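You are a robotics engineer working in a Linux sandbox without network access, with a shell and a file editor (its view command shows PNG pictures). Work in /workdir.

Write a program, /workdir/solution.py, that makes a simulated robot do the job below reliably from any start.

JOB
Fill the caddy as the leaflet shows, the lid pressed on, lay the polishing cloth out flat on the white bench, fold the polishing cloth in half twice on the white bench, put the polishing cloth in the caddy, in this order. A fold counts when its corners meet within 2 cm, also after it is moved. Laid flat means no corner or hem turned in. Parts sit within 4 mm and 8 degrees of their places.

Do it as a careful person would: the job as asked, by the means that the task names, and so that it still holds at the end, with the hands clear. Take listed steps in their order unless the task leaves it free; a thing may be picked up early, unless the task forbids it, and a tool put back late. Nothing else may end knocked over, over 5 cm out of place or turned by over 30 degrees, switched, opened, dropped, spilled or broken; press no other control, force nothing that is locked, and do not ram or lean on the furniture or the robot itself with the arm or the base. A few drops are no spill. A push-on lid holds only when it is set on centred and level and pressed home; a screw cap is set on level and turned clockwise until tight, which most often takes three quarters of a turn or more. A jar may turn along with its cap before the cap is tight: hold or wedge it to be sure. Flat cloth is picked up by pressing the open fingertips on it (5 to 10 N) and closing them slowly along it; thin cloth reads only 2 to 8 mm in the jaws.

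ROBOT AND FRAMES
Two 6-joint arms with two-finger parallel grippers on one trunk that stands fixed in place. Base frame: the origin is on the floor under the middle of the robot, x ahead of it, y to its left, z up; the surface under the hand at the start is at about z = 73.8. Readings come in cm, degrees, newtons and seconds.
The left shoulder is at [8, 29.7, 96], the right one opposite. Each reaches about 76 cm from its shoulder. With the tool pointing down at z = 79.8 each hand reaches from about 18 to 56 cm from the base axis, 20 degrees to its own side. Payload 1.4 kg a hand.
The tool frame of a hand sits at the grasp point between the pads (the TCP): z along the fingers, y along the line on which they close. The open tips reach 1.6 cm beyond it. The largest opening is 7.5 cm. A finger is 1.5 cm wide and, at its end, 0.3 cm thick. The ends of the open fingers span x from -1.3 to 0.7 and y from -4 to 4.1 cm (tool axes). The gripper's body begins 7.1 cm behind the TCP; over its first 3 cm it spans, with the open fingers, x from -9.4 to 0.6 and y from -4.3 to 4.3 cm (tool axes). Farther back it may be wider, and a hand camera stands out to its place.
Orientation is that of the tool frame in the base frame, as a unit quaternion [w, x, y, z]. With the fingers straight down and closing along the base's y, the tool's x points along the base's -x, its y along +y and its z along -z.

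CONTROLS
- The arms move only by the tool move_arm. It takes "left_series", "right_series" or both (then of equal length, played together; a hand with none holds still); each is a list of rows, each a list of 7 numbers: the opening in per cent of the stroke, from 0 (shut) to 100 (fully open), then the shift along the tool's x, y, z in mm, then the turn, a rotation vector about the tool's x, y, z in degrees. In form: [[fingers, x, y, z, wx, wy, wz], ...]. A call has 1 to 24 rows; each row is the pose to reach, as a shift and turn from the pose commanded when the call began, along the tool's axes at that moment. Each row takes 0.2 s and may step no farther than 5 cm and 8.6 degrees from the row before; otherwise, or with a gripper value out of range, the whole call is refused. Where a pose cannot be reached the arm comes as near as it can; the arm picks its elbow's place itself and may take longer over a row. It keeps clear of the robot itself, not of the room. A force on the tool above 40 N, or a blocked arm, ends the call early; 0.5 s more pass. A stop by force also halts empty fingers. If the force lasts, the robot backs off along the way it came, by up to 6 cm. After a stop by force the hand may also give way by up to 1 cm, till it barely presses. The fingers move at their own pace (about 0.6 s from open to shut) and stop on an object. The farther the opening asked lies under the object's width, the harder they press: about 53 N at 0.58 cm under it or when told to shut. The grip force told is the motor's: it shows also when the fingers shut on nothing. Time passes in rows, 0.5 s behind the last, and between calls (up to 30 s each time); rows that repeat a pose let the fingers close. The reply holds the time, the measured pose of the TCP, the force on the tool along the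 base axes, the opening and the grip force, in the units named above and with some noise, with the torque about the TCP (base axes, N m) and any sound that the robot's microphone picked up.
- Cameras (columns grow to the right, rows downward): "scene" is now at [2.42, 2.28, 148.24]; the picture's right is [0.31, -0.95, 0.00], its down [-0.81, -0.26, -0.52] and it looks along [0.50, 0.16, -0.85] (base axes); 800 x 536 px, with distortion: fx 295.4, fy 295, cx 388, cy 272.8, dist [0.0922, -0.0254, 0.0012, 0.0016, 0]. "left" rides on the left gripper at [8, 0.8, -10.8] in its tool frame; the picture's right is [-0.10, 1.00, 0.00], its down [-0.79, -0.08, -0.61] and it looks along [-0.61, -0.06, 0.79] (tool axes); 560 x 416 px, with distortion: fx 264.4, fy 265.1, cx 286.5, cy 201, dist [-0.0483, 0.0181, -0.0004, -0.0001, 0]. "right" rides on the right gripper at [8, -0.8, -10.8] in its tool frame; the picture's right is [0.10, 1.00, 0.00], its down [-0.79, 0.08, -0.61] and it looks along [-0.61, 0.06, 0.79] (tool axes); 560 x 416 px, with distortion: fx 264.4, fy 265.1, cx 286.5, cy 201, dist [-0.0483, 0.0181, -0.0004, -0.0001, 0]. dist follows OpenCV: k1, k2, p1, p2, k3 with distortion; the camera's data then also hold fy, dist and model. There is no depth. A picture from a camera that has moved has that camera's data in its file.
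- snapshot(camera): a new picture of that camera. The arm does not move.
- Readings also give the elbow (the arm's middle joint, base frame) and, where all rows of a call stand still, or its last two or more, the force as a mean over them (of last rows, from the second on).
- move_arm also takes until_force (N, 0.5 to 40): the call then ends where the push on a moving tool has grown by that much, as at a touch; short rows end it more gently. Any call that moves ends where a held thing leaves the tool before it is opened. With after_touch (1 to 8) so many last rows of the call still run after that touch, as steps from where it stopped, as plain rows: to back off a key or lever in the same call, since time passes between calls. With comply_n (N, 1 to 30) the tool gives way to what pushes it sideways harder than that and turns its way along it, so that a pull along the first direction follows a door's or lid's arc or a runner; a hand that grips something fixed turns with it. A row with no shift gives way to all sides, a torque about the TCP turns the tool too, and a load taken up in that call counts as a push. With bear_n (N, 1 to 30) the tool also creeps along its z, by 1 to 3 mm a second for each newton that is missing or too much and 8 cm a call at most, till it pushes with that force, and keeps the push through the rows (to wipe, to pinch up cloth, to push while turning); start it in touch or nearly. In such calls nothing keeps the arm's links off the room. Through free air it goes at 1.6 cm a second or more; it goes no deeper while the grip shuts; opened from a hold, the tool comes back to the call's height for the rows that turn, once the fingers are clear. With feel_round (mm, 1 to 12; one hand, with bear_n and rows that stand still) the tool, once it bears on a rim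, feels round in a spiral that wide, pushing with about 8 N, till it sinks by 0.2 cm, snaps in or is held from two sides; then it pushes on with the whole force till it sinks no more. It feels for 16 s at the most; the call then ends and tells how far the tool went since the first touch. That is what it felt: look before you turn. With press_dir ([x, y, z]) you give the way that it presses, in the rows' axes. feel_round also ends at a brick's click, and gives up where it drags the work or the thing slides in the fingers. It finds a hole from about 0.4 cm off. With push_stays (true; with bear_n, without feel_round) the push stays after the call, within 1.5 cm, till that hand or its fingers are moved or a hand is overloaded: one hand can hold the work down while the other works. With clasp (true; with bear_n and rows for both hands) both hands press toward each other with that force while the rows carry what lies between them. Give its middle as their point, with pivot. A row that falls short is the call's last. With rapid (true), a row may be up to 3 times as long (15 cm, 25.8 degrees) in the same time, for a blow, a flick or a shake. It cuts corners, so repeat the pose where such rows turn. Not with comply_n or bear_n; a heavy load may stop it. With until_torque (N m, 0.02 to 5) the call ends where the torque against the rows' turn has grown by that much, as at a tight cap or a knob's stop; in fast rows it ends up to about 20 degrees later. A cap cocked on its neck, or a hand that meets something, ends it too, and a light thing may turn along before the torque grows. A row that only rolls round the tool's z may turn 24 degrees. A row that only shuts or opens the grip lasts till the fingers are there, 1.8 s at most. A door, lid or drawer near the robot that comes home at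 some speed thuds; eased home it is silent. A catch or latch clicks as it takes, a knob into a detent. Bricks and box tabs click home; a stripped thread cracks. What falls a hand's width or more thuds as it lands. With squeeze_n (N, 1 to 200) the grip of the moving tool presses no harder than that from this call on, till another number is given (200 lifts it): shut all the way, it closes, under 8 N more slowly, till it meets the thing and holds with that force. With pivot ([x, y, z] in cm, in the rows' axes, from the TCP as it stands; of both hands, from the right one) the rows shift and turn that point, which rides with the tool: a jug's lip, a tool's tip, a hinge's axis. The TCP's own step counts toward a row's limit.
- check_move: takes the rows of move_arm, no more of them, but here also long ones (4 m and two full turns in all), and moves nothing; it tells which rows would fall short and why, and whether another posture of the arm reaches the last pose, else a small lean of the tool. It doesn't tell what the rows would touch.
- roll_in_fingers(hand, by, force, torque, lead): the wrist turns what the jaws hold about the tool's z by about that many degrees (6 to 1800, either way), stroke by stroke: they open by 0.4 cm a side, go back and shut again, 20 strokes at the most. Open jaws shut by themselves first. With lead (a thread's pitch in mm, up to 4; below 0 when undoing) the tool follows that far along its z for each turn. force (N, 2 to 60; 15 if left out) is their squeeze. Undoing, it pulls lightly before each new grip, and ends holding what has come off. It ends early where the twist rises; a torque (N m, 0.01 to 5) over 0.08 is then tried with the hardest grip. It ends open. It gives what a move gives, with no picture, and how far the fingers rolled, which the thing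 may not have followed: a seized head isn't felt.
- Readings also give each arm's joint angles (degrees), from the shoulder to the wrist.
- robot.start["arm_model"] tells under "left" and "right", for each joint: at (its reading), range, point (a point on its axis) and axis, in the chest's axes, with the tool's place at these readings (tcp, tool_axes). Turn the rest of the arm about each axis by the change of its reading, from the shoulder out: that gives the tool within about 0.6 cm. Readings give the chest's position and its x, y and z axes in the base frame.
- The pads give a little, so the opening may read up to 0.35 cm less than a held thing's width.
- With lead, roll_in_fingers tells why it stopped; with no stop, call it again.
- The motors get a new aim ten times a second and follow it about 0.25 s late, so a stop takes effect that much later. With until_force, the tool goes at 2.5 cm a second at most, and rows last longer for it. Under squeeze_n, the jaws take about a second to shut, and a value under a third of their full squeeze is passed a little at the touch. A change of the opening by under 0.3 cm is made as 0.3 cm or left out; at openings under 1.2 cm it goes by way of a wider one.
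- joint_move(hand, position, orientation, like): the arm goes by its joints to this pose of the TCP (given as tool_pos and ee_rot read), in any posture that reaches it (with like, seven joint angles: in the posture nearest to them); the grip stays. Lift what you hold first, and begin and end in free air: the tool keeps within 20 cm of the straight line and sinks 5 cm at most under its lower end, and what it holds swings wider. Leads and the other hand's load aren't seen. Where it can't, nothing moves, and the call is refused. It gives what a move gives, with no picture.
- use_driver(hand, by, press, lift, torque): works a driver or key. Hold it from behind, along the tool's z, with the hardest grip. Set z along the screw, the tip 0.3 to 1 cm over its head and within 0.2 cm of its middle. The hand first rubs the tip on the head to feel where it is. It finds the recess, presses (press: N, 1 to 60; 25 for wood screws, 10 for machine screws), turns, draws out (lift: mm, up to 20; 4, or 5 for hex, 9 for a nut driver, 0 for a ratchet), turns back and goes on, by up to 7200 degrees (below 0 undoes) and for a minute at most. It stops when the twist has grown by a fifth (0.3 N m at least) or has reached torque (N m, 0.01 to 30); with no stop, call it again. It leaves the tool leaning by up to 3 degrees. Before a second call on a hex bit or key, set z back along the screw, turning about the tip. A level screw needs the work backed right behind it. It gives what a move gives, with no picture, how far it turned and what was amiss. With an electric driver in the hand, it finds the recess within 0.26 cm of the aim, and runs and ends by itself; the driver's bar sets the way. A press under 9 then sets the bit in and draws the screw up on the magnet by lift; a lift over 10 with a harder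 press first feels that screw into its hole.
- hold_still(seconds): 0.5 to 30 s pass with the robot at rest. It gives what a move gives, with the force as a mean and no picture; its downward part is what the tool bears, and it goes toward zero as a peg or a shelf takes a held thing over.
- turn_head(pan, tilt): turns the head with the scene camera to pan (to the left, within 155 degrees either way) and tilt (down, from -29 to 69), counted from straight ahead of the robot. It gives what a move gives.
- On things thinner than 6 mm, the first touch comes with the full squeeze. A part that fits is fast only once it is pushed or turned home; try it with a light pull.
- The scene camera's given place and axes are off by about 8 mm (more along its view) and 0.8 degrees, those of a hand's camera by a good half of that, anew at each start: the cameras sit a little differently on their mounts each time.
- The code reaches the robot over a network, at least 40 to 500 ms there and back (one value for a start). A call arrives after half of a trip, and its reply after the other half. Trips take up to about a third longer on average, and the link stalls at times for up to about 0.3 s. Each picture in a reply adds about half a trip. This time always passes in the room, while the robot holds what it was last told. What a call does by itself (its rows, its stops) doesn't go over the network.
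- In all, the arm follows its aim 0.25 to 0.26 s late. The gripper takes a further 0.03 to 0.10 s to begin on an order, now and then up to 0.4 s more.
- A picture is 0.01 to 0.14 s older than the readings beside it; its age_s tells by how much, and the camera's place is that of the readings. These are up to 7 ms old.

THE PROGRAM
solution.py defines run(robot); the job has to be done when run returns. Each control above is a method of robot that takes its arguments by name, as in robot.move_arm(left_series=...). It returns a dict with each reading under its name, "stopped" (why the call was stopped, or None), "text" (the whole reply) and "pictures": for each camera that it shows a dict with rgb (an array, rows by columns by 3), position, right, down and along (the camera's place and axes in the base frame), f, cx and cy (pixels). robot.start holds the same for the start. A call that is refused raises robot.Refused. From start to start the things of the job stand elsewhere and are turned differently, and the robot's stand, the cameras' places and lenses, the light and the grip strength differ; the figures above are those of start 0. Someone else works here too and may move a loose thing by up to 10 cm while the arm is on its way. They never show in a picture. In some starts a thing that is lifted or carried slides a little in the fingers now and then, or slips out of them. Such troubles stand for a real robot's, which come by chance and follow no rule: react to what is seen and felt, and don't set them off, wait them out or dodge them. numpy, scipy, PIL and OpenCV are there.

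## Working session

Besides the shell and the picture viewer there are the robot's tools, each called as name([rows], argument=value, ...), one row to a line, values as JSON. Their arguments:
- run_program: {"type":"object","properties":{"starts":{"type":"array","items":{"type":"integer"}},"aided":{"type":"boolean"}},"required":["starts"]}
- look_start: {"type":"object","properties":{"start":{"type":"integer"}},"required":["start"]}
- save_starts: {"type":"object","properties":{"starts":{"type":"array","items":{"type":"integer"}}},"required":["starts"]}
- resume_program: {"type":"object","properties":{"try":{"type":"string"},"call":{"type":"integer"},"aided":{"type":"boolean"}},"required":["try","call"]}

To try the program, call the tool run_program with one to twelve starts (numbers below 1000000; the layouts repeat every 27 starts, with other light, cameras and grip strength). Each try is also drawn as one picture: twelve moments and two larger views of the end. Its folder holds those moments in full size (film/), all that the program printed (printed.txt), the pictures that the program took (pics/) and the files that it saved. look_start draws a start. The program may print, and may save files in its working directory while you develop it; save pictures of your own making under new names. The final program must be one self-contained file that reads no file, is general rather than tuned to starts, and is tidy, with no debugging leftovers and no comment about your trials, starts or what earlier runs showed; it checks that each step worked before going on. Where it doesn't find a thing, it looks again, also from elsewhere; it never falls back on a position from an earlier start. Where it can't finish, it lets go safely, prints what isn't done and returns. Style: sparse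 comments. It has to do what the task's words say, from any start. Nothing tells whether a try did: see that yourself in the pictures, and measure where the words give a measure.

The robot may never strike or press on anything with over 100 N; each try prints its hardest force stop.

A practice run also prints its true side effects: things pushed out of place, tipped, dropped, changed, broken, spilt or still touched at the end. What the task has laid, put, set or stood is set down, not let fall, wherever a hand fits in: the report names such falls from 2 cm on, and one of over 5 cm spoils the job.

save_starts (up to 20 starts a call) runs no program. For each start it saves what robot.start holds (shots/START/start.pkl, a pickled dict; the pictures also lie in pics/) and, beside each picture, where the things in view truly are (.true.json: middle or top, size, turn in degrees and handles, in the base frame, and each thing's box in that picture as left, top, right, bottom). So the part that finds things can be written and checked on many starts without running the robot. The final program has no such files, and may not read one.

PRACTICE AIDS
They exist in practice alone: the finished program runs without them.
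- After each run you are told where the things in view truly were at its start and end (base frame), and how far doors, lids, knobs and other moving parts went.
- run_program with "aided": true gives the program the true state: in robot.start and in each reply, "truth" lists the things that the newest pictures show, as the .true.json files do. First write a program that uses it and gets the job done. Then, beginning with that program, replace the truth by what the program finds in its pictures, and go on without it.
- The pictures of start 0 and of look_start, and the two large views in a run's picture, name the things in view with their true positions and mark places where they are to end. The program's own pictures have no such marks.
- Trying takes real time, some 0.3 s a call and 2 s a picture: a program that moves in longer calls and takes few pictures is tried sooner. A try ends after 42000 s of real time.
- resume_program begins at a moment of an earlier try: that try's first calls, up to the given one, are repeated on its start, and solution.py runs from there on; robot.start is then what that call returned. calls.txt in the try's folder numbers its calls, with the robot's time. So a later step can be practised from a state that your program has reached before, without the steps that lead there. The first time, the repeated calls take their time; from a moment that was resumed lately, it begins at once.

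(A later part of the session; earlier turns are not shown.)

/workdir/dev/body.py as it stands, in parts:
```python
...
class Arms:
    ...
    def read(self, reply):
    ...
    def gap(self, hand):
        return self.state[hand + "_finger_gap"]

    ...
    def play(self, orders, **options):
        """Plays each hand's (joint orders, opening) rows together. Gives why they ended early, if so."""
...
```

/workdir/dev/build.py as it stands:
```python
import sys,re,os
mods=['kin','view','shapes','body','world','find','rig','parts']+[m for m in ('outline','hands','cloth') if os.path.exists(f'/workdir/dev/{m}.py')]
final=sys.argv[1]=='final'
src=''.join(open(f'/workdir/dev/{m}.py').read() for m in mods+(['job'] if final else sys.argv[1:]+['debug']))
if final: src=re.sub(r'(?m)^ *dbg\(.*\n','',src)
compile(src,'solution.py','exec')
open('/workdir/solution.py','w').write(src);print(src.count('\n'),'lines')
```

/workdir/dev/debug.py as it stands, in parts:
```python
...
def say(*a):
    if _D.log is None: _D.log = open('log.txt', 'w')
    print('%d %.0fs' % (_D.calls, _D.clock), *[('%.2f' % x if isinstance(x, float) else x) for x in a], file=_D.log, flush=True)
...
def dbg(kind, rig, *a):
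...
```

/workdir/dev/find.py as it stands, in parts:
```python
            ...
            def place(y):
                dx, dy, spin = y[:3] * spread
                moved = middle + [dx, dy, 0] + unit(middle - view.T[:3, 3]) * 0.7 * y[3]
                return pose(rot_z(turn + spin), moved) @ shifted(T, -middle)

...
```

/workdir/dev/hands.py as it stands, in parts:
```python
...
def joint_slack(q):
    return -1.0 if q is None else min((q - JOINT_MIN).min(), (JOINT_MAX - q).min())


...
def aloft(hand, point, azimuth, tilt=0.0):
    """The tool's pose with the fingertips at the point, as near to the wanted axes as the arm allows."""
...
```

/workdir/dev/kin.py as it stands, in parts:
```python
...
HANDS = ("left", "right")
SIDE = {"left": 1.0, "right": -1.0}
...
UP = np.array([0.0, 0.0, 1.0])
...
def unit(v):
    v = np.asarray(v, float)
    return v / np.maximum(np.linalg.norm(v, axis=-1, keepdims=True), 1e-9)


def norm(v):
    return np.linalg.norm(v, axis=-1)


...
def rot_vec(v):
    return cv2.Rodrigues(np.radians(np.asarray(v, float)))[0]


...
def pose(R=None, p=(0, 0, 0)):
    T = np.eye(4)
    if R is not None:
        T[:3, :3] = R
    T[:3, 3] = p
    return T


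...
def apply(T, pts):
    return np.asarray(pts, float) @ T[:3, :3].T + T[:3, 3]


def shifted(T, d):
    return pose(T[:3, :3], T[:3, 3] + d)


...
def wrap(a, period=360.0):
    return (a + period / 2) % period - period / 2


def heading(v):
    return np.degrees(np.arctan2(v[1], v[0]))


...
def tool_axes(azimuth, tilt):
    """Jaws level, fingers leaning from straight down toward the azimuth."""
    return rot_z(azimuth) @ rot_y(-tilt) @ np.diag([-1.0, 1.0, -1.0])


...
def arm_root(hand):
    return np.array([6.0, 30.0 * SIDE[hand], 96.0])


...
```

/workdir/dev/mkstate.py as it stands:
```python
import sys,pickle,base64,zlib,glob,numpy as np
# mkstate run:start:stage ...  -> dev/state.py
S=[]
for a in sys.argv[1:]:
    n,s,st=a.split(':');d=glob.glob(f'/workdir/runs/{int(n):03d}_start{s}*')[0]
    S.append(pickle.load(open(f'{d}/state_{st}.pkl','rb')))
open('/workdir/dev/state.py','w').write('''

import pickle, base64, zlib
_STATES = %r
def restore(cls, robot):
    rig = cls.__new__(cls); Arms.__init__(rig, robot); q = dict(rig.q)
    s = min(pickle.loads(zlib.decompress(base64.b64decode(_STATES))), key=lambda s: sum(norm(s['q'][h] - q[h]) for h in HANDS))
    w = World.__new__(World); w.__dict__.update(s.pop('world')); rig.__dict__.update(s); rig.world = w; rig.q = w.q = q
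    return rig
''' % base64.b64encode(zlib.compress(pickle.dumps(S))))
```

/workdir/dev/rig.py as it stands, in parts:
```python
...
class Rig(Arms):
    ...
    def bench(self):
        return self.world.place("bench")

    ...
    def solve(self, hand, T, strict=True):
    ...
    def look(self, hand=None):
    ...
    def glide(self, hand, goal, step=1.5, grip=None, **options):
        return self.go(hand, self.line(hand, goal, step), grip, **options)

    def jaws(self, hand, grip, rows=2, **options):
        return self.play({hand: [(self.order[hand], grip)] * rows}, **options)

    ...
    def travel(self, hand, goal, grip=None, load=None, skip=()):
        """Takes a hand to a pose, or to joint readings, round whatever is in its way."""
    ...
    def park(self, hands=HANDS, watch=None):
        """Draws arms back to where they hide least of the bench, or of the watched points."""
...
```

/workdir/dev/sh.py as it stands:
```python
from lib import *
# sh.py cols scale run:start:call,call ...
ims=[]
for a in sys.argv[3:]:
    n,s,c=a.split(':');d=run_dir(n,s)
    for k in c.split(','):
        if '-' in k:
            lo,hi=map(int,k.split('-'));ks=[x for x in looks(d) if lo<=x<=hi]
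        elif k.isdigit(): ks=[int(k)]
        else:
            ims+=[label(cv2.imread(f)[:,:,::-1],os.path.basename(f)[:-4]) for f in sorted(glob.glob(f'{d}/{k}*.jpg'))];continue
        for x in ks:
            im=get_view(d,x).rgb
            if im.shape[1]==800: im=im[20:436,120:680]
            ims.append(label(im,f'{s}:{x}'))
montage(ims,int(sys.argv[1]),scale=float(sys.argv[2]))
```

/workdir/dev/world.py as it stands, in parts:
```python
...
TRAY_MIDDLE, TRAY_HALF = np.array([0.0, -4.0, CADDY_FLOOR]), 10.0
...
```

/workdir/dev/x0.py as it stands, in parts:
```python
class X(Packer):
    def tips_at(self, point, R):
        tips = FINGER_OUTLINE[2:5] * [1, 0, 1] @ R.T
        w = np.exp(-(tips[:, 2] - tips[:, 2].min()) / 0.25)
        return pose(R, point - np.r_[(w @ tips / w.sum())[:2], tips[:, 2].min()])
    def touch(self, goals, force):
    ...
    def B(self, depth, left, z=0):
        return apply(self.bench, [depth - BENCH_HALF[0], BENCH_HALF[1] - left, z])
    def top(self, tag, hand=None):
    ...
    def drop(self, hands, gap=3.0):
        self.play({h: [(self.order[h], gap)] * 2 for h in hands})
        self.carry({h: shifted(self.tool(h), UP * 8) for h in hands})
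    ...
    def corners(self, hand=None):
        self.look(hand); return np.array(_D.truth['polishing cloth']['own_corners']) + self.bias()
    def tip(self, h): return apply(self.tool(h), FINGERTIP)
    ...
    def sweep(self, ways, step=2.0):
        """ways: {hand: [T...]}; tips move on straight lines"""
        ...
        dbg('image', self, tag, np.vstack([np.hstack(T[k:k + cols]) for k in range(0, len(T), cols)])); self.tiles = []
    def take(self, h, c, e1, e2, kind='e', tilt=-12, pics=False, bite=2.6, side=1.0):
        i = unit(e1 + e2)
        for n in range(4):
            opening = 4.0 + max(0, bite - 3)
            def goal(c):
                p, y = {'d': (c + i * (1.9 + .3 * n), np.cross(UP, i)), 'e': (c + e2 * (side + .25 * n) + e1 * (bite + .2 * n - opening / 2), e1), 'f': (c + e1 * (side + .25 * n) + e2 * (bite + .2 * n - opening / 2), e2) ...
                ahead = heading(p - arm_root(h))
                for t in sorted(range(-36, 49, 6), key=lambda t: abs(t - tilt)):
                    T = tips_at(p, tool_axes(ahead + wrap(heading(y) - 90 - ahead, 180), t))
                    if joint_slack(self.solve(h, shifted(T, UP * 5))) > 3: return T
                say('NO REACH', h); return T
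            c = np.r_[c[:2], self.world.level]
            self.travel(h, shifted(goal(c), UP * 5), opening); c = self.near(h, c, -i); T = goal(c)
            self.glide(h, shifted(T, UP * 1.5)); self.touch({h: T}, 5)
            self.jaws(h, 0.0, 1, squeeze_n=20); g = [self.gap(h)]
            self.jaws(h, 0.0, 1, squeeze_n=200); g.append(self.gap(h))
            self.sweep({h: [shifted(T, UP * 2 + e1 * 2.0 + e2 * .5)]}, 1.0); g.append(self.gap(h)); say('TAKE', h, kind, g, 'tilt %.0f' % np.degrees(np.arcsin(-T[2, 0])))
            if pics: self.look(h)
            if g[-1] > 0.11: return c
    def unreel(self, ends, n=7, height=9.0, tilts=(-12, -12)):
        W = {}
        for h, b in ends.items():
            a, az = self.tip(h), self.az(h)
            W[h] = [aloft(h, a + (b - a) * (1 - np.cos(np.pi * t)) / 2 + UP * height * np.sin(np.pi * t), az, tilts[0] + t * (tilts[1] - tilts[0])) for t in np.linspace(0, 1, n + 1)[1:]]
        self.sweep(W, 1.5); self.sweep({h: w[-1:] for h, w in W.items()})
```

resume_program(try="019_start6", call=951, aided=true)

```text
start 6: the program ran to its end; ended at 1399 s after 61 calls; force stops 0; side effects: none; picture: runs/020_start6/film.png
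truly, at the start (base frame, cm): caddy middle [41.1, -39.0, 76.3], turned -96.0 degrees; beeswax tin middle [47.1, -10.5, 77.0], turned -134.0 degrees; round wax brush middle [55.7, -23.1, 80.3], turned -132.0 degrees; small oil flask middle [50.2, 0.3, 79.0], turned -85.0 degrees; cork block middle [42.8, 7.1, 77.2], turned 31.0 degrees; tin lid middle [31.5, -5.5, 75.4], turned 1.0 degrees; polishing cloth middle [41.5, 18.8, 76.9], its own corners [[45.2, 16.0, 74.9], [50.5, 23.3, 75.0], [39.0, 19.3, 80.3], [30.4, 14.9, 74.9]], 26% lying open; white bench top [58.0, -11.7, 74.8], turned -102.0 degrees; caddy top [37.1, -38.6, 75.4], turned -96.0 degrees; brush stand middle [48.6, -23.0, 76.0], turned -102.0 degrees
truly, at the end (base frame, cm): caddy middle [41.0, -39.0, 76.3], turned -96.0 degrees; beeswax tin middle [52.6, -33.1, 77.6], turned -170.0 degrees; round wax brush middle [52.1, -38.1, 80.9], turned -147.0 degrees; small oil flask middle [51.5, -42.5, 79.6], turned 172.0 degrees; cork block middle [50.9, -47.8, 77.8], turned -96.0 degrees; tin lid middle [52.6, -33.1, 79.5], turned -60.0 degrees; polishing cloth middle [40.7, 6.1, 75.1], its own corners [[40.3, 21.3, 75.2], [33.7, -6.8, 74.9], [34.0, -6.0, 75.8], [35.0, 20.2, 76.8]], 52% lying open; white bench top [58.0, -11.7, 74.8], turned -102.0 degrees; caddy top [37.1, -38.6, 75.4], turned -96.0 degrees
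flat@27 fold1@61 real 246s
```

```bash
cd /workdir && dev/lg 20 6 0 999 'follow\|route\| at ' 200 | head -40; python dev/sh.py 4 0.7 20:6:c,36-80
```

```text
10 1306s TAKE left e [0.15, 0.12, 0.12] tilt -12
20 1324s TAKE right e [0.25, 0.19, 0.19] tilt 12
27 1343s TOP flat 0.97 [[9.6, 21.1, 0.5], [9.4, 49.3, 0.2], [38.2, 49.6, 0.4], [38.4, 22.9, 1.5]] [28.1 28.8 26.7 28.8]
27 1343s STAGE flat
36 1360s TAKE left e [0.19, 0.15, 0.15] tilt 36
47 1377s TAKE right e [0.22, 0.19, 0.19] tilt 24
61 1398s TOP fold1 0.52 [[11.0, 19.7, 0.4], [10.3, 48.6, 0.1], [10.5, 47.7, 1.0], [6.1, 21.9, 2.0]] [28.9 1.2 26.2 5.6]
61 1398s STAGE fold1
61 1398s MEET 5.64 1.24
```

View /workdir/v/a.png

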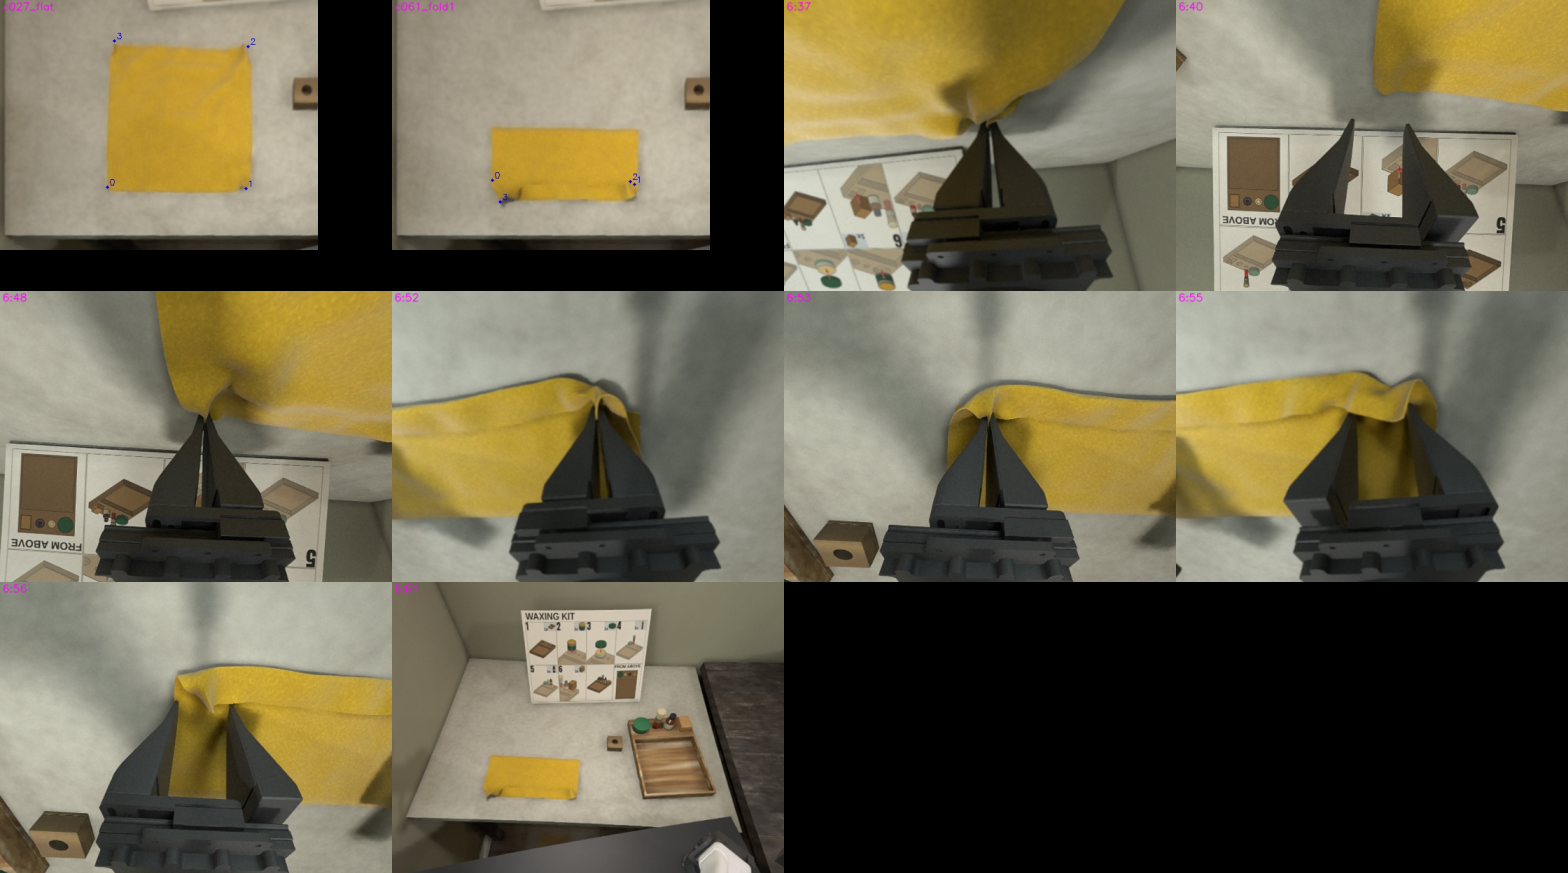

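```bash
cd /workdir/dev && cat > x5.py <<'E'
def run(robot):
    r = restore(X, robot); z = r.world.level; r.tiles = []; F = np.array([1, 1, 0])
    P = r.corners()
    u = unit((P[2] - P[3]) * F); v = -np.cross(UP, u); P[:, 2] = z
    if MODE == 0:
        r.take('left', P[3], u, v); r.take('right', P[2], -u, v)
        r.unreel({'left': P[0] + 2.6 * u - 1.5 * v + 1.5 * UP, 'right': P[1] - 2.6 * u - 1.5 * v + 1.5 * UP}, tilts=(30, 50))
    if MODE == 1:
        r.take('left', P[0], u, -v, 'f', bite=2.2); r.take('right', P[1], -u, -v, 'f', bite=2.2)
        r.unreel({'left': P[3] + 0.6 * u + 2.5 * v + UP, 'right': P[2] - 0.6 * u + 2.5 * v + UP})
    for h in HANDS: r.look(h)
    r.play({h: [(r.order[h], 4.0)] * 2 for h in HANDS})
    for h in HANDS: r.look(h)
    r.drop(HANDS, 4.0); r.park(); P, c = r.top('fold1'); dbg("stage", r, "fold1"); say('MEET', norm(P[0] - P[3]), norm(P[1] - P[2]))
MODE = 0
E
python mkstate.py 11:3:filled 11:6:filled 11:7:filled 20:6:flat; python build.py state x0 x5
```

```text
1979 lines
```

resume_program(try="020_start6", call=978, aided=true)

```text
start 6: the program ran to its end; ended at 1415 s after 42 calls; force stops 0; side effects: none; picture: runs/021_start6/film.png
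truly, at the start (base frame, cm): caddy middle [41.1, -39.0, 76.3], turned -96.0 degrees; beeswax tin middle [47.1, -10.5, 77.0], turned -134.0 degrees; round wax brush middle [55.7, -23.1, 80.3], turned -132.0 degrees; small oil flask middle [50.2, 0.3, 79.0], turned -85.0 degrees; cork block middle [42.8, 7.1, 77.2], turned 31.0 degrees; tin lid middle [31.5, -5.5, 75.4], turned 1.0 degrees; polishing cloth middle [41.5, 18.8, 76.9], its own corners [[45.2, 16.0, 74.9], [50.5, 23.3, 75.0], [39.0, 19.3, 80.3], [30.4, 14.9, 74.9]], 26% lying open; white bench top [58.0, -11.7, 74.8], turned -102.0 degrees; caddy top [37.1, -38.6, 75.4], turned -96.0 degrees; brush stand middle [48.6, -23.0, 76.0], turned -102.0 degrees
truly, at the end (base frame, cm): caddy middle [41.0, -39.0, 76.3], turned -96.0 degrees; beeswax tin middle [52.6, -33.1, 77.6], turned -170.0 degrees; round wax brush middle [52.1, -38.1, 80.9], turned -147.0 degrees; small oil flask middle [51.5, -42.5, 79.6], turned 172.0 degrees; cork block middle [50.9, -47.8, 77.8], turned -96.0 degrees; tin lid middle [52.6, -33.1, 79.5], turned -60.0 degrees; polishing cloth middle [40.6, 4.9, 75.3], its own corners [[39.4, 20.0, 75.2], [33.1, -7.9, 74.9], [29.8, -4.7, 77.5], [34.6, 19.9, 74.9]], 51% lying open; white bench top [58.0, -11.7, 74.8], turned -102.0 degrees; caddy top [37.1, -38.6, 75.4], turned -96.0 degrees
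fold1@42 real 150s
```

```bash
cd /workdir/dev && sed -i 's/^MODE = 0/MODE = 1/' x5.py; python build.py state x0 x5
```

```text
1979 lines
```

resume_program(try="020_start6", call=978, aided=true)

```text
start 6: the program ran to its end; ended at 1448 s after 90 calls; force stops 0; side effects: none; picture: runs/022_start6/film.png
truly, at the start (base frame, cm): caddy middle [41.1, -39.0, 76.3], turned -96.0 degrees; beeswax tin middle [47.1, -10.5, 77.0], turned -134.0 degrees; round wax brush middle [55.7, -23.1, 80.3], turned -132.0 degrees; small oil flask middle [50.2, 0.3, 79.0], turned -85.0 degrees; cork block middle [42.8, 7.1, 77.2], turned 31.0 degrees; tin lid middle [31.5, -5.5, 75.4], turned 1.0 degrees; polishing cloth middle [41.5, 18.8, 76.9], its own corners [[45.2, 16.0, 74.9], [50.5, 23.3, 75.0], [39.0, 19.3, 80.3], [30.4, 14.9, 74.9]], 26% lying open; white bench top [58.0, -11.7, 74.8], turned -102.0 degrees; caddy top [37.1, -38.6, 75.4], turned -96.0 degrees; brush stand middle [48.6, -23.0, 76.0], turned -102.0 degrees
truly, at the end (base frame, cm): caddy middle [41.0, -39.0, 76.3], turned -96.0 degrees; beeswax tin middle [52.6, -33.1, 77.6], turned -170.0 degrees; round wax brush middle [52.1, -38.1, 80.9], turned -147.0 degrees; small oil flask middle [51.5, -42.5, 79.6], turned 172.0 degrees; cork block middle [50.9, -47.8, 77.8], turned -96.0 degrees; tin lid middle [52.6, -33.1, 79.5], turned -60.0 degrees; polishing cloth middle [48.5, 3.6, 75.1], its own corners [[38.3, 20.2, 75.8], [32.3, -6.2, 75.0], [60.4, -13.0, 75.0], [64.3, 14.5, 76.3]], 93% lying open; white bench top [58.0, -11.7, 74.8], turned -102.0 degrees; caddy top [37.1, -38.6, 75.4], turned -96.0 degrees
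fold1@90 real 212s
```

```bash
cd /workdir && for n in 21 22; do dev/lg $n 6 0 999 'follow\|route\| at ' 200 | head -20; done; python dev/sh.py 5 0.6 21:6:c,22-29 22:6:c,22-29
```

```text
10 1360s TAKE left e [0.03, 0.03, 0.03] tilt 36
19 1373s TAKE left e [0.15, 0.12, 0.12] tilt 36
29 1390s TAKE right e [0.25, 0.25, 0.25] tilt 24
42 1414s TOP fold1 0.51 [[10.4, 21.2, 0.4], [10.0, 49.8, 0.1], [6.1, 47.3, 2.7], [5.8, 22.2, 0.1]] [28.6 5.3 25.2 4.8]
42 1414s STAGE fold1
42 1414s MEET 4.81 5.28
10 1360s TAKE left f [0.81, 0.81, 0.19] tilt -12
12 1366s ! {'right': 'row 2 (row 2: the arm would meet the other arm; short by 2.2 cm and 4.0 degrees)'}
19 1372s ! {'right': 'row 1 (row 1: the arm would meet the other arm; short by 2.6 cm and 6.0 degrees)'}
27 1381s ! {'right': 'row 1 (row 1: the arm would meet the other arm; short by 1.4 cm and 3.0 degrees)'}
27 1381s TAKE right f [0.0, 0.0, 0.0] tilt -12
34 1387s ! {'right': 'row 1 (row 1: the arm would meet the other arm; short by 3.5 cm and 8.0 degrees)'}
43 1396s ! {'right': 'row 1 (row 1: the arm would meet the other arm; short by 1.3 cm and 3.0 degrees)'}
43 1396s TAKE right f [0.0, 0.0, 0.0] tilt -12
50 1403s ! {'right': 'row 1 (row 1: the arm would meet the other arm; short by 3.4 cm and 8.0 degrees)'}
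59 1412s ! {'right': 'row 1 (row 1: the arm would meet the other arm; short by 1.3 cm and 3.0 degrees)'}
59 1412s TAKE right f [0.0, 0.0, 0.0] tilt -12
66 1418s ! {'right': 'row 1 (row 1: the arm would meet the other arm; short by 3.3 cm and 8.0 degrees)'}
75 1428s ! {'right': 'row 1 (row 1: the arm would meet the other arm; short by 1.3 cm and 3.0 degrees)'}
75 1428s TAKE right f [0.0, 0.0, 0.0] tilt -12
90 1448s TOP fold1 0.93 [[9.3, 21.2, 1.0], [8.8, 48.3, 0.2], [37.7, 49.2, 0.2], [35.9, 21.5, 1.5]] [27.1 28.9 27.8 26.6]
90 1448s STAGE fold1
90 1448s MEET 26.62 28.91
```

View /workdir/v/a.png

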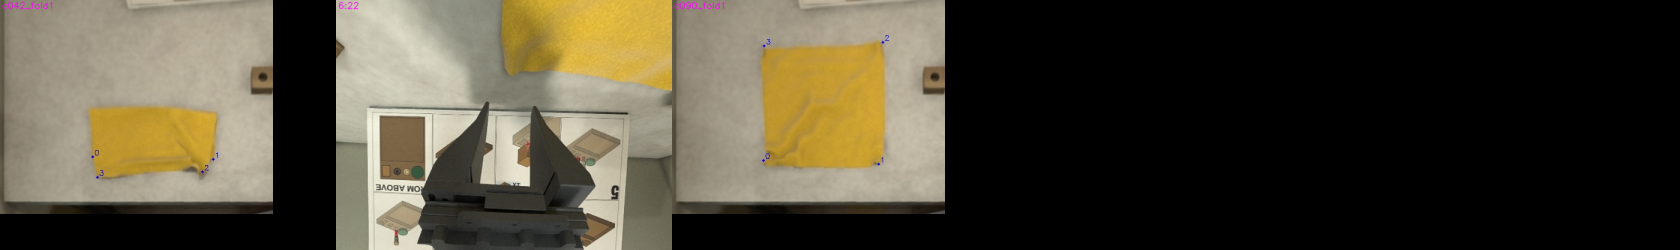

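```bash
cd /workdir && python dev/sh.py 4 0.7 21:6:30-39
```

```text
(no output)
```

View /workdir/v/a.png

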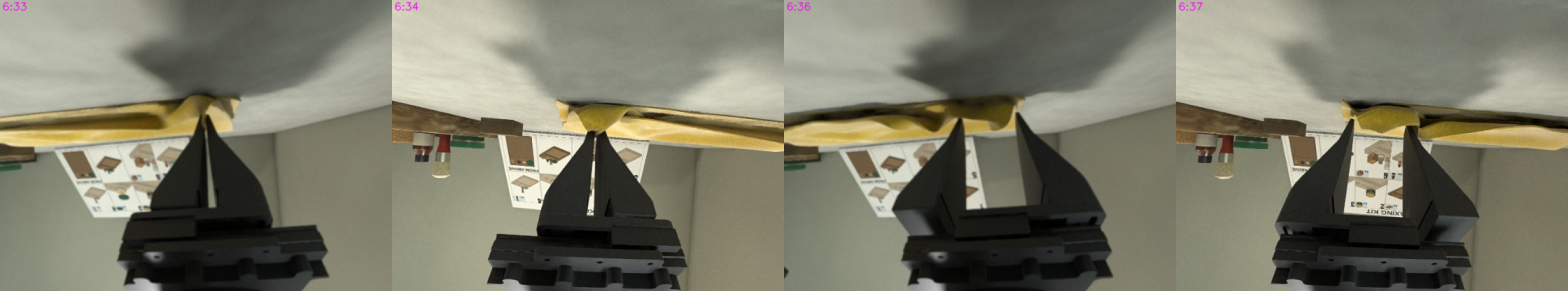

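```bash
cd /workdir/dev && python - <<'E'
s=open('x0.py').read()
s=s.replace("bite=2.6, side=1.0):","bite=2.6, side=1.0, face=None):").replace("                ahead = heading(p - arm_root(h))\n                for t in sorted","                ahead = heading(p - arm_root(h) if face is None else face)\n                for t in sorted")
open('x0.py','w').write(s)
s=open('x5.py').read()
a=s.index('    if MODE == 1:');b=s.index('    for h in HANDS: r.look(h)')
s=s[:a]+'''    if MODE == 1:
        r.take('left', P[0], u, -v, 'f', 0, bite=2.2, face=u); r.take('right', P[1], -u, -v, 'f', 12, bite=2.2, face=-u)
        r.unreel({'left': P[3] + 0.6 * u + 2.5 * v + UP, 'right': P[2] - 0.6 * u + 2.5 * v + UP}, tilts=(6, 6))
    if MODE == 2:
        r.take('left', P[0], u, -v); r.take('right', P[1], -u, -v)
        az = heading(r.bench[:3, 0])
        def both(*W): return {h: [aloft(h, r.B(d, 36 - SIDE[h] * 12.3, zz), az, t) for d, zz, t in W] for h in HANDS}
        r.sweep(both((14, 18, 0), (10, 31, 0), (5, 31, 0), (10, 28, 0), (22, 16, 0), (22, 14, 0)), 1.5)
        P, c = r.top('half'); P[:, 2] = z; u = unit(P[2] - P[3]); v = -np.cross(UP, u)
        for h in HANDS: r.look(h)
        r.sweep({h: [aloft(h, (P[2] + P[3]) / 2 - SIDE[h] * 12.3 * u - v * d + UP * zz, heading(-v), -12) for d, zz in ((9, 11), (3, 4), (1, 1), (1, 1))] for h in HANDS}, 1.5)
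'''+s[b:]
open('x5.py','w').write(s)
E
python build.py state x0 x5
```

```text
1987 lines
```

resume_program(try="020_start6", call=978, aided=true)

```text
start 6: the program ran to its end; ended at 1401 s after 34 calls; force stops 0; side effects: none; picture: runs/023_start6/film.png
truly, at the start (base frame, cm): caddy middle [41.1, -39.0, 76.3], turned -96.0 degrees; beeswax tin middle [47.1, -10.5, 77.0], turned -134.0 degrees; round wax brush middle [55.7, -23.1, 80.3], turned -132.0 degrees; small oil flask middle [50.2, 0.3, 79.0], turned -85.0 degrees; cork block middle [42.8, 7.1, 77.2], turned 31.0 degrees; tin lid middle [31.5, -5.5, 75.4], turned 1.0 degrees; polishing cloth middle [41.5, 18.8, 76.9], its own corners [[45.2, 16.0, 74.9], [50.5, 23.3, 75.0], [39.0, 19.3, 80.3], [30.4, 14.9, 74.9]], 26% lying open; white bench top [58.0, -11.7, 74.8], turned -102.0 degrees; caddy top [37.1, -38.6, 75.4], turned -96.0 degrees; brush stand middle [48.6, -23.0, 76.0], turned -102.0 degrees
truly, at the end (base frame, cm): caddy middle [41.0, -39.0, 76.3], turned -96.0 degrees; beeswax tin middle [52.6, -33.1, 77.6], turned -170.0 degrees; round wax brush middle [52.1, -38.1, 80.9], turned -147.0 degrees; small oil flask middle [51.5, -42.5, 79.6], turned 172.0 degrees; cork block middle [50.9, -47.8, 77.8], turned -96.0 degrees; tin lid middle [52.6, -33.1, 79.5], turned -60.0 degrees; polishing cloth middle [56.4, 0.9, 75.1], its own corners [[65.9, 13.5, 75.3], [60.0, -14.2, 76.5], [60.4, -14.6, 74.9], [65.6, 14.0, 75.3]], 49% lying open; white bench top [58.0, -11.7, 74.8], turned -102.0 degrees; caddy top [37.1, -38.6, 75.4], turned -96.0 degrees; sawdust sack middle [16.9, -81.1, 84.0]; black bag middle [-3.8, -79.7, 81.2]
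fold1@34 real 110s
```

```bash
cd /workdir/dev && sed -i 's/^MODE = 1/MODE = 2/' x5.py; python build.py state x0 x5
```

```text
1987 lines
```

resume_program(try="020_start6", call=978, aided=true)

```text
start 6: the program ran to its end; ended at 1404 s after 35 calls; force stops 0; side effects: none; picture: runs/024_start6/film.png
truly, at the start (base frame, cm): caddy middle [41.1, -39.0, 76.3], turned -96.0 degrees; beeswax tin middle [47.1, -10.5, 77.0], turned -134.0 degrees; round wax brush middle [55.7, -23.1, 80.3], turned -132.0 degrees; small oil flask middle [50.2, 0.3, 79.0], turned -85.0 degrees; cork block middle [42.8, 7.1, 77.2], turned 31.0 degrees; tin lid middle [31.5, -5.5, 75.4], turned 1.0 degrees; polishing cloth middle [41.5, 18.8, 76.9], its own corners [[45.2, 16.0, 74.9], [50.5, 23.3, 75.0], [39.0, 19.3, 80.3], [30.4, 14.9, 74.9]], 26% lying open; white bench top [58.0, -11.7, 74.8], turned -102.0 degrees; caddy top [37.1, -38.6, 75.4], turned -96.0 degrees; brush stand middle [48.6, -23.0, 76.0], turned -102.0 degrees
truly, at the end (base frame, cm): caddy middle [41.0, -39.0, 76.3], turned -96.0 degrees; beeswax tin middle [52.6, -33.1, 77.6], turned -170.0 degrees; round wax brush middle [52.1, -38.1, 80.9], turned -147.0 degrees; small oil flask middle [51.5, -42.5, 79.6], turned 172.0 degrees; cork block middle [50.9, -47.8, 77.8], turned -96.0 degrees; tin lid middle [52.6, -33.1, 79.5], turned -60.0 degrees; polishing cloth middle [50.0, 2.5, 75.2], its own corners [[46.6, 15.7, 75.3], [42.6, -8.7, 76.5], [40.3, -9.5, 75.8], [47.9, 16.2, 74.9]], 48% lying open; white bench top [58.0, -11.7, 74.8], turned -102.0 degrees; caddy top [37.1, -38.6, 75.4], turned -96.0 degrees; sawdust sack middle [16.9, -81.1, 84.0]; black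 bag middle [-3.8, -79.7, 81.2]
fold1@35 real 99s
```

```bash
cd /workdir && for n in 23 24; do dev/lg $n 6 0 999 'follow\|route\| at ' 200 | head -12; done; python dev/sh.py 6 0.55 23:6:c,20-39 24:6:c,20-39
```

```text
10 1359s TAKE left f [1.05, 0.74, 0.19] tilt -0
20 1377s TAKE right f [0.19, 0.15, 0.15] tilt 12
34 1401s TOP fold1 0.49 [[37.7, 22.1, 0.5], [37.6, 50.4, 1.7], [38.1, 50.7, 0.1], [37.3, 21.7, 0.5]] [28.3 1.7 29.1 0.6]
34 1401s STAGE fold1
34 1401s MEET 0.58 1.70
10 1357s TAKE left e [0.25, 0.25, 0.25] tilt -12
19 1374s TAKE right e [0.25, 0.22, 0.22] tilt -12
22 1384s TOP half 0.38 [[20.8, 24.5, 13.4], [22.2, 47.5, 14.7], [17.9, 49.8, 1.2], [19.4, 23.5, 0.1]] [23.1 14.3 26.4 13.4]
35 1404s TOP fold1 0.48 [[18.4, 23.9, 0.5], [19.4, 48.6, 1.7], [17.3, 49.9, 1.0], [19.5, 23.1, 0.1]] [24.8 2.5 26.8 1.4]
35 1404s STAGE fold1
35 1404s MEET 1.45 2.53
```

View /workdir/v/a.png

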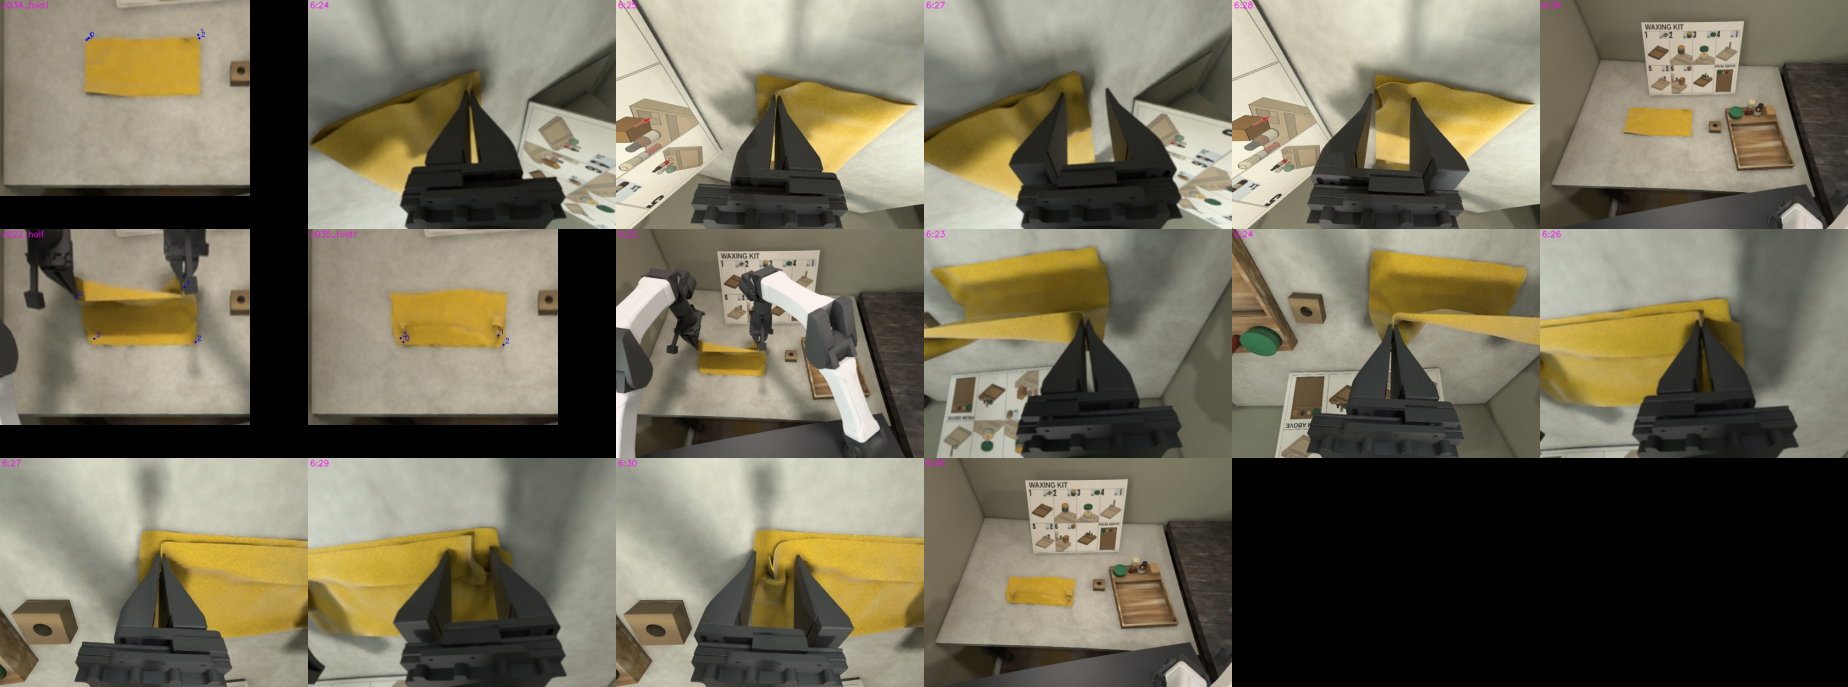

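```bash
cd /workdir/dev && cat >> x0.py <<'E'
    def edge(self, h, c, inward, bite=2.4, tilt=-12, face=None, opening=4.0, force=5):
        for n in range(4):
            p = np.r_[c[:2], self.world.level] + inward * (bite + .3 * n - opening / 2)
            ahead = heading(p - arm_root(h) if face is None else face)
            for t in sorted(range(-36, 49, 6), key=lambda t: abs(t - tilt)):
                T = tips_at(p, tool_axes(ahead + wrap(heading(inward) - 90 - ahead, 180), t))
                if joint_slack(self.solve(h, shifted(T, UP * 5))) > 3: break
            self.travel(h, shifted(T, UP * 5), opening); self.glide(h, shifted(T, UP * 1.5)); self.touch({h: T}, force); self.look(h)
            self.jaws(h, 0.0, 1, squeeze_n=20); g = [self.gap(h)]
            self.jaws(h, 0.0, 1, squeeze_n=200); g.append(self.gap(h))
            self.sweep({h: [shifted(T, UP * 2 + inward * 1.5)]}, 1.0); g.append(self.gap(h)); say('EDGE', h, g, t); self.look(h)
            if g[-1] > 0.11: return
E
cat > x6.py <<'E'
def run(robot):
    r = restore(X, robot); z = r.world.level; r.tiles = []; F = np.array([1, 1, 0])
    P = r.corners(); h = 'left'
    u = unit((P[2] - P[3]) * F); v = -np.cross(UP, u); P[:, 2] = z; d = (7.0, 1.2)[MODE]
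    r.edge(h, P[3] + v * d, u)
    r.unreel({h: P[2] + v * d - 2.3 * u + UP * 1.3}, tilts=(30, 30))
    r.look(h); r.jaws(h, 4.0); r.look(h)
    r.drop([h], 4.0); r.park(); P, c = r.top('fold2'); dbg("stage", r, "fold2")
    P[:, 2] = z; h = 'right'
    r.edge(h, P[2] + v * 6, -u, 3.5, opening=5.5)
    C = r.world.place('caddy'); m = apply(C, TRAY_MIDDLE); w = C[:3, 0]; az = r.az(h); az2 = az + wrap(heading(w) - heading(u))
    r.sweep({h: [aloft(h, r.tip(h) + UP * 18 - u * 5, az), aloft(h, m + UP * 20 - w * 4, az2)]}); r.look(h)
    r.sweep({h: [aloft(h, m + UP * 13 - w * 4, az2), aloft(h, m + UP * 6 + w * 3, az2), aloft(h, m + UP * 1.2 + w * 5, az2)]}, 1.2); r.look(h)
    r.drop([h], 4.0); r.glide(h, aloft(h, m + UP * 18, az2), grip=7.5); r.look(h); r.park(); r.top('end')
MODE = 0
E
python mkstate.py 11:3:filled 11:6:filled 11:7:filled 23:6:fold1; python build.py state x0 x6
```

```text
1991 lines
```

resume_program(try="023_start6", call=1012, aided=true)

```text
start 6: the program ran to its end; ended at 1474 s after 42 calls; force stops 0; side effects: none; picture: runs/025_start6/film.png
truly, at the start (base frame, cm): caddy middle [41.1, -39.0, 76.3], turned -96.0 degrees; beeswax tin middle [47.1, -10.5, 77.0], turned -134.0 degrees; round wax brush middle [55.7, -23.1, 80.3], turned -132.0 degrees; small oil flask middle [50.2, 0.3, 79.0], turned -85.0 degrees; cork block middle [42.8, 7.1, 77.2], turned 31.0 degrees; tin lid middle [31.5, -5.5, 75.4], turned 1.0 degrees; polishing cloth middle [41.5, 18.8, 76.9], its own corners [[45.2, 16.0, 74.9], [50.5, 23.3, 75.0], [39.0, 19.3, 80.3], [30.4, 14.9, 74.9]], 26% lying open; white bench top [58.0, -11.7, 74.8], turned -102.0 degrees; caddy top [37.1, -38.6, 75.4], turned -96.0 degrees; brush stand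 middle [48.6, -23.0, 76.0], turned -102.0 degrees
truly, at the end (base frame, cm): caddy middle [41.0, -39.0, 76.3], turned -96.0 degrees; beeswax tin middle [52.6, -33.1, 77.6], turned -170.0 degrees; round wax brush middle [52.1, -38.1, 80.9], turned -147.0 degrees; small oil flask middle [51.5, -42.5, 79.6], turned 172.0 degrees; cork block middle [50.9, -47.8, 77.8], turned -96.0 degrees; tin lid middle [52.6, -33.1, 79.5], turned -60.0 degrees; polishing cloth middle [34.2, -38.0, 76.8], its own corners [[41.1, -45.3, 75.9], [41.4, -45.3, 75.7], [38.8, -47.8, 75.8], [38.7, -25.9, 77.9]], 29% lying open; white bench top [58.0, -11.7, 74.8], turned -102.0 degrees; caddy top [37.1, -38.6, 75.4], turned -96.0 degrees; sawdust sack middle [16.9, -81.1, 84.0]; black bag middle [-3.8, -79.7, 81.2]
fold2@21 real 153s
```

```bash
cd /workdir/dev && sed -i 's/^MODE = 0/MODE = 1/' x6.py; python build.py state x0 x6
```

```text
1991 lines
```

resume_program(try="023_start6", call=1012, aided=true)

```text
start 6: the program ran to its end; ended at 1474 s after 43 calls; force stops 0; side effects: none; picture: runs/026_start6/film.png
truly, at the start (base frame, cm): caddy middle [41.1, -39.0, 76.3], turned -96.0 degrees; beeswax tin middle [47.1, -10.5, 77.0], turned -134.0 degrees; round wax brush middle [55.7, -23.1, 80.3], turned -132.0 degrees; small oil flask middle [50.2, 0.3, 79.0], turned -85.0 degrees; cork block middle [42.8, 7.1, 77.2], turned 31.0 degrees; tin lid middle [31.5, -5.5, 75.4], turned 1.0 degrees; polishing cloth middle [41.5, 18.8, 76.9], its own corners [[45.2, 16.0, 74.9], [50.5, 23.3, 75.0], [39.0, 19.3, 80.3], [30.4, 14.9, 74.9]], 26% lying open; white bench top [58.0, -11.7, 74.8], turned -102.0 degrees; caddy top [37.1, -38.6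, 75.4], turned -96.0 degrees; brush stand middle [48.6, -23.0, 76.0], turned -102.0 degrees
truly, at the end (base frame, cm): caddy middle [41.0, -39.0, 76.3], turned -96.0 degrees; beeswax tin middle [52.6, -33.1, 77.6], turned -170.0 degrees; round wax brush middle [52.1, -38.1, 80.9], turned -147.0 degrees; small oil flask middle [51.5, -42.5, 79.6], turned 172.0 degrees; cork block middle [50.9, -47.8, 77.8], turned -96.0 degrees; tin lid middle [52.6, -33.1, 79.5], turned -60.0 degrees; polishing cloth middle [36.4, -36.9, 76.6], its own corners [[41.3, -44.9, 77.3], [39.7, -47.6, 75.5], [47.9, -35.6, 78.2], [40.1, -33.9, 76.2]], 31% lying open; white bench top [58.0, -11.7, 74.8], turned -102.0 degrees; sawdust sack middle [16.9, -81.1, 84.0]; black bag middle [-3.8, -79.7, 81.2]
fold2@22 real 141s
```

```bash
cd /workdir && for n in 25 26; do dev/lg $n 6 0 999 'follow\|route\| at ' 200 | head -12; done; python dev/sh.py 6 0.5 25:6:c*fold2,2-12,19-39 26:6:c*fold2,2-12,19-39
```

```text
10 1418s EDGE left [0.22, 0.19, 0.19] 18
21 1435s TOP fold2 0.31 [[37.6, 49.6, 1.4], [37.6, 49.5, 1.2], [38.0, 49.7, 0.1], [38.4, 32.3, 0.1]] [ 0.2 1.2 17.4 17.4]
21 1435s STAGE fold2
30 1453s EDGE right [0.4, 0.34, 0.34] 12
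42 1473s TOP end 0.29 [[25.4, 84.7, 1.1], [25.7, 84.7, 0.9], [23.7, 87.7, 1.0], [19.1, 66.2, 3.1]] [ 0.4 3.6 22. 19.6]
10 1417s EDGE left [0.25, 0.25, 0.22] 30
22 1436s TOP fold2 0.26 [[38.8, 50.2, 2.7], [38.6, 51.1, 1.2], [39.0, 51.2, 0.1], [38.1, 48.8, 1.4]] [1.8 1.1 2.8 2. ]
22 1436s STAGE fold2
31 1452s EDGE right [0.25, 0.25, 0.22] 12
43 1474s TOP end 0.31 [[25.5, 84.3, 2.5], [24.5, 87.3, 0.7], [30.1, 73.9, 3.4], [22.1, 73.8, 1.4]] [ 3.6 14.8 8.2 11.1]
```

View /workdir/v/a.png

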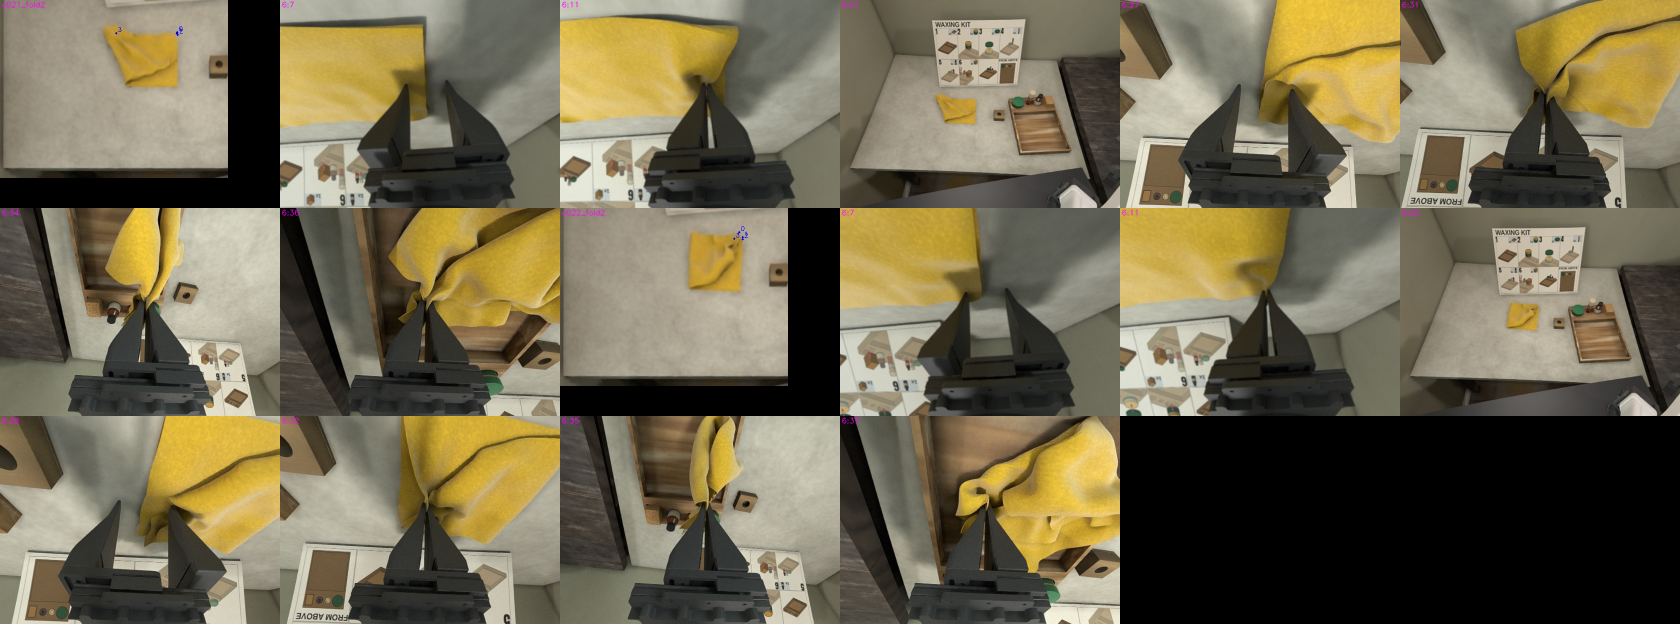

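```bash
cd /workdir/dev && cat > x6.py <<'E'
def run(robot):
    r = restore(X, robot); z = r.world.level; r.tiles = []; F = np.array([1, 1, 0])
    P = r.corners(); h = 'left'
    u = unit((P[2] - P[3]) * F); v = -np.cross(UP, u); P[:, 2] = z; d = 6.0
    r.edge(h, P[3] + v * d, u, 4.2, opening=3.6, force=8)
    a, b, az = r.tip(h), P[2] + v * d - 4.2 * u + UP * 1.3, r.az(h)
    def lean(T, k): return pose(rot_vec(-v * k) @ T[:3, :3], apply(T, FINGERTIP)) @ pose(p=-FINGERTIP)
    W = [lean(aloft(h, a + (b - a) * (1 - np.cos(np.pi * t)) / 2 + UP * 7 * np.sin(np.pi * t), az, 40), 0 * t) for t in np.linspace(0, 1, 8)[1:]]
    r.sweep({h: W}, 1.5); r.sweep({h: W[-1:]})
    r.look(h); r.jaws(h, 3.6); r.look(h)
    r.sweep({h: [shifted(W[-1], u * 7 - UP * 0.2)]}, 0.7); r.look(h)
    r.drop([h], 4.0); r.park(); P, c = r.top('fold2'); dbg("stage", r, "fold2")
    P[:, 2] = z; h = 'right'
    r.edge(h, P[2] + v * 6, -u, 6.3, opening=5.0, force=10)
    C = r.world.place('caddy'); m = apply(C, TRAY_MIDDLE); w = C[:3, 0]; az = r.az(h); az2 = az + wrap(heading(w) - heading(u))
    r.sweep({h: [aloft(h, r.tip(h) + UP * 15 - u * 5, az), aloft(h, m + UP * 17 - w * 8, az2)]}); r.top('hang', h)
    r.sweep({h: [aloft(h, m + UP * 10 - w * 6, az2), aloft(h, m + UP * 5 + w * 1, az2), aloft(h, m + UP * 1.0 + w * 3.5, az2)]}, 1.2); r.look(h)
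    r.drop([h], 5.0); r.glide(h, aloft(h, m + UP * 18, az2), grip=7.5); r.look(h); r.park(); r.top('end')
E
python build.py state x0 x6
```

```text
1994 lines
```

resume_program(try="023_start6", call=1012, aided=true)

```text
start 6: the program ran to its end; ended at 1478 s after 43 calls; force stops 0; side effects: none; picture: runs/027_start6/film.png
truly, at the start (base frame, cm): caddy middle [41.1, -39.0, 76.3], turned -96.0 degrees; beeswax tin middle [47.1, -10.5, 77.0], turned -134.0 degrees; round wax brush middle [55.7, -23.1, 80.3], turned -132.0 degrees; small oil flask middle [50.2, 0.3, 79.0], turned -85.0 degrees; cork block middle [42.8, 7.1, 77.2], turned 31.0 degrees; tin lid middle [31.5, -5.5, 75.4], turned 1.0 degrees; polishing cloth middle [41.5, 18.8, 76.9], its own corners [[45.2, 16.0, 74.9], [50.5, 23.3, 75.0], [39.0, 19.3, 80.3], [30.4, 14.9, 74.9]], 26% lying open; white bench top [58.0, -11.7, 74.8], turned -102.0 degrees; caddy top [37.1, -38.6, 75.4], turned -96.0 degrees; brush stand middle [48.6, -23.0, 76.0], turned -102.0 degrees
truly, at the end (base frame, cm): caddy middle [41.0, -39.0, 76.3], turned -96.0 degrees; beeswax tin middle [52.6, -33.1, 77.6], turned -170.0 degrees; round wax brush middle [52.1, -38.1, 80.9], turned -147.0 degrees; small oil flask middle [51.5, -42.5, 79.6], turned 172.0 degrees; cork block middle [50.9, -47.8, 77.8], turned -96.0 degrees; tin lid middle [52.6, -33.1, 79.5], turned -60.0 degrees; polishing cloth middle [37.0, -38.2, 76.1], its own corners [[42.8, -45.8, 75.6], [41.0, -46.2, 75.9], [40.9, -45.3, 75.5], [42.9, -44.5, 75.8]], 26% lying open; white bench top [58.0, -11.7, 74.8], turned -102.0 degrees; caddy top [37.1, -38.6, 75.4], turned -96.0 degrees; sawdust sack middle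 [16.9, -81.1, 84.0]; black bag middle [-3.8, -79.7, 81.2]
fold2@23 real 181s
```

```bash
cd /workdir && for n in 27; do dev/lg $n 6 0 999 'follow\|route\| at ' 200 | head -12; done; python dev/sh.py 6 0.5 27:6:c*fold2,2-20,26-44
```

```text
10 1417s EDGE left [0.37, 0.37, 0.34] 18
23 1438s TOP fold2 0.27 [[36.8, 51.2, 1.1], [35.2, 51.4, 1.0], [35.6, 51.6, 0.1], [36.6, 49.8, 1.6]] [1.6 1. 2.5 1.5]
23 1438s STAGE fold2
32 1455s EDGE right [1.21, 0.53, 0.5] 6
35 1460s TOP hang 0.11 [[25.5, 72.7, 18.6], [23.3, 73.8, 16.8], [23.3, 73.2, 15.0], [26.0, 71.0, 17.8]] [3.1 1.9 4.5 1.9]
43 1478s TOP end 0.26 [[27.2, 84.9, 0.8], [25.5, 85.6, 1.1], [25.2, 84.8, 0.7], [27.0, 83.6, 1.0]] [1.9 1. 2.2 1.3]
```

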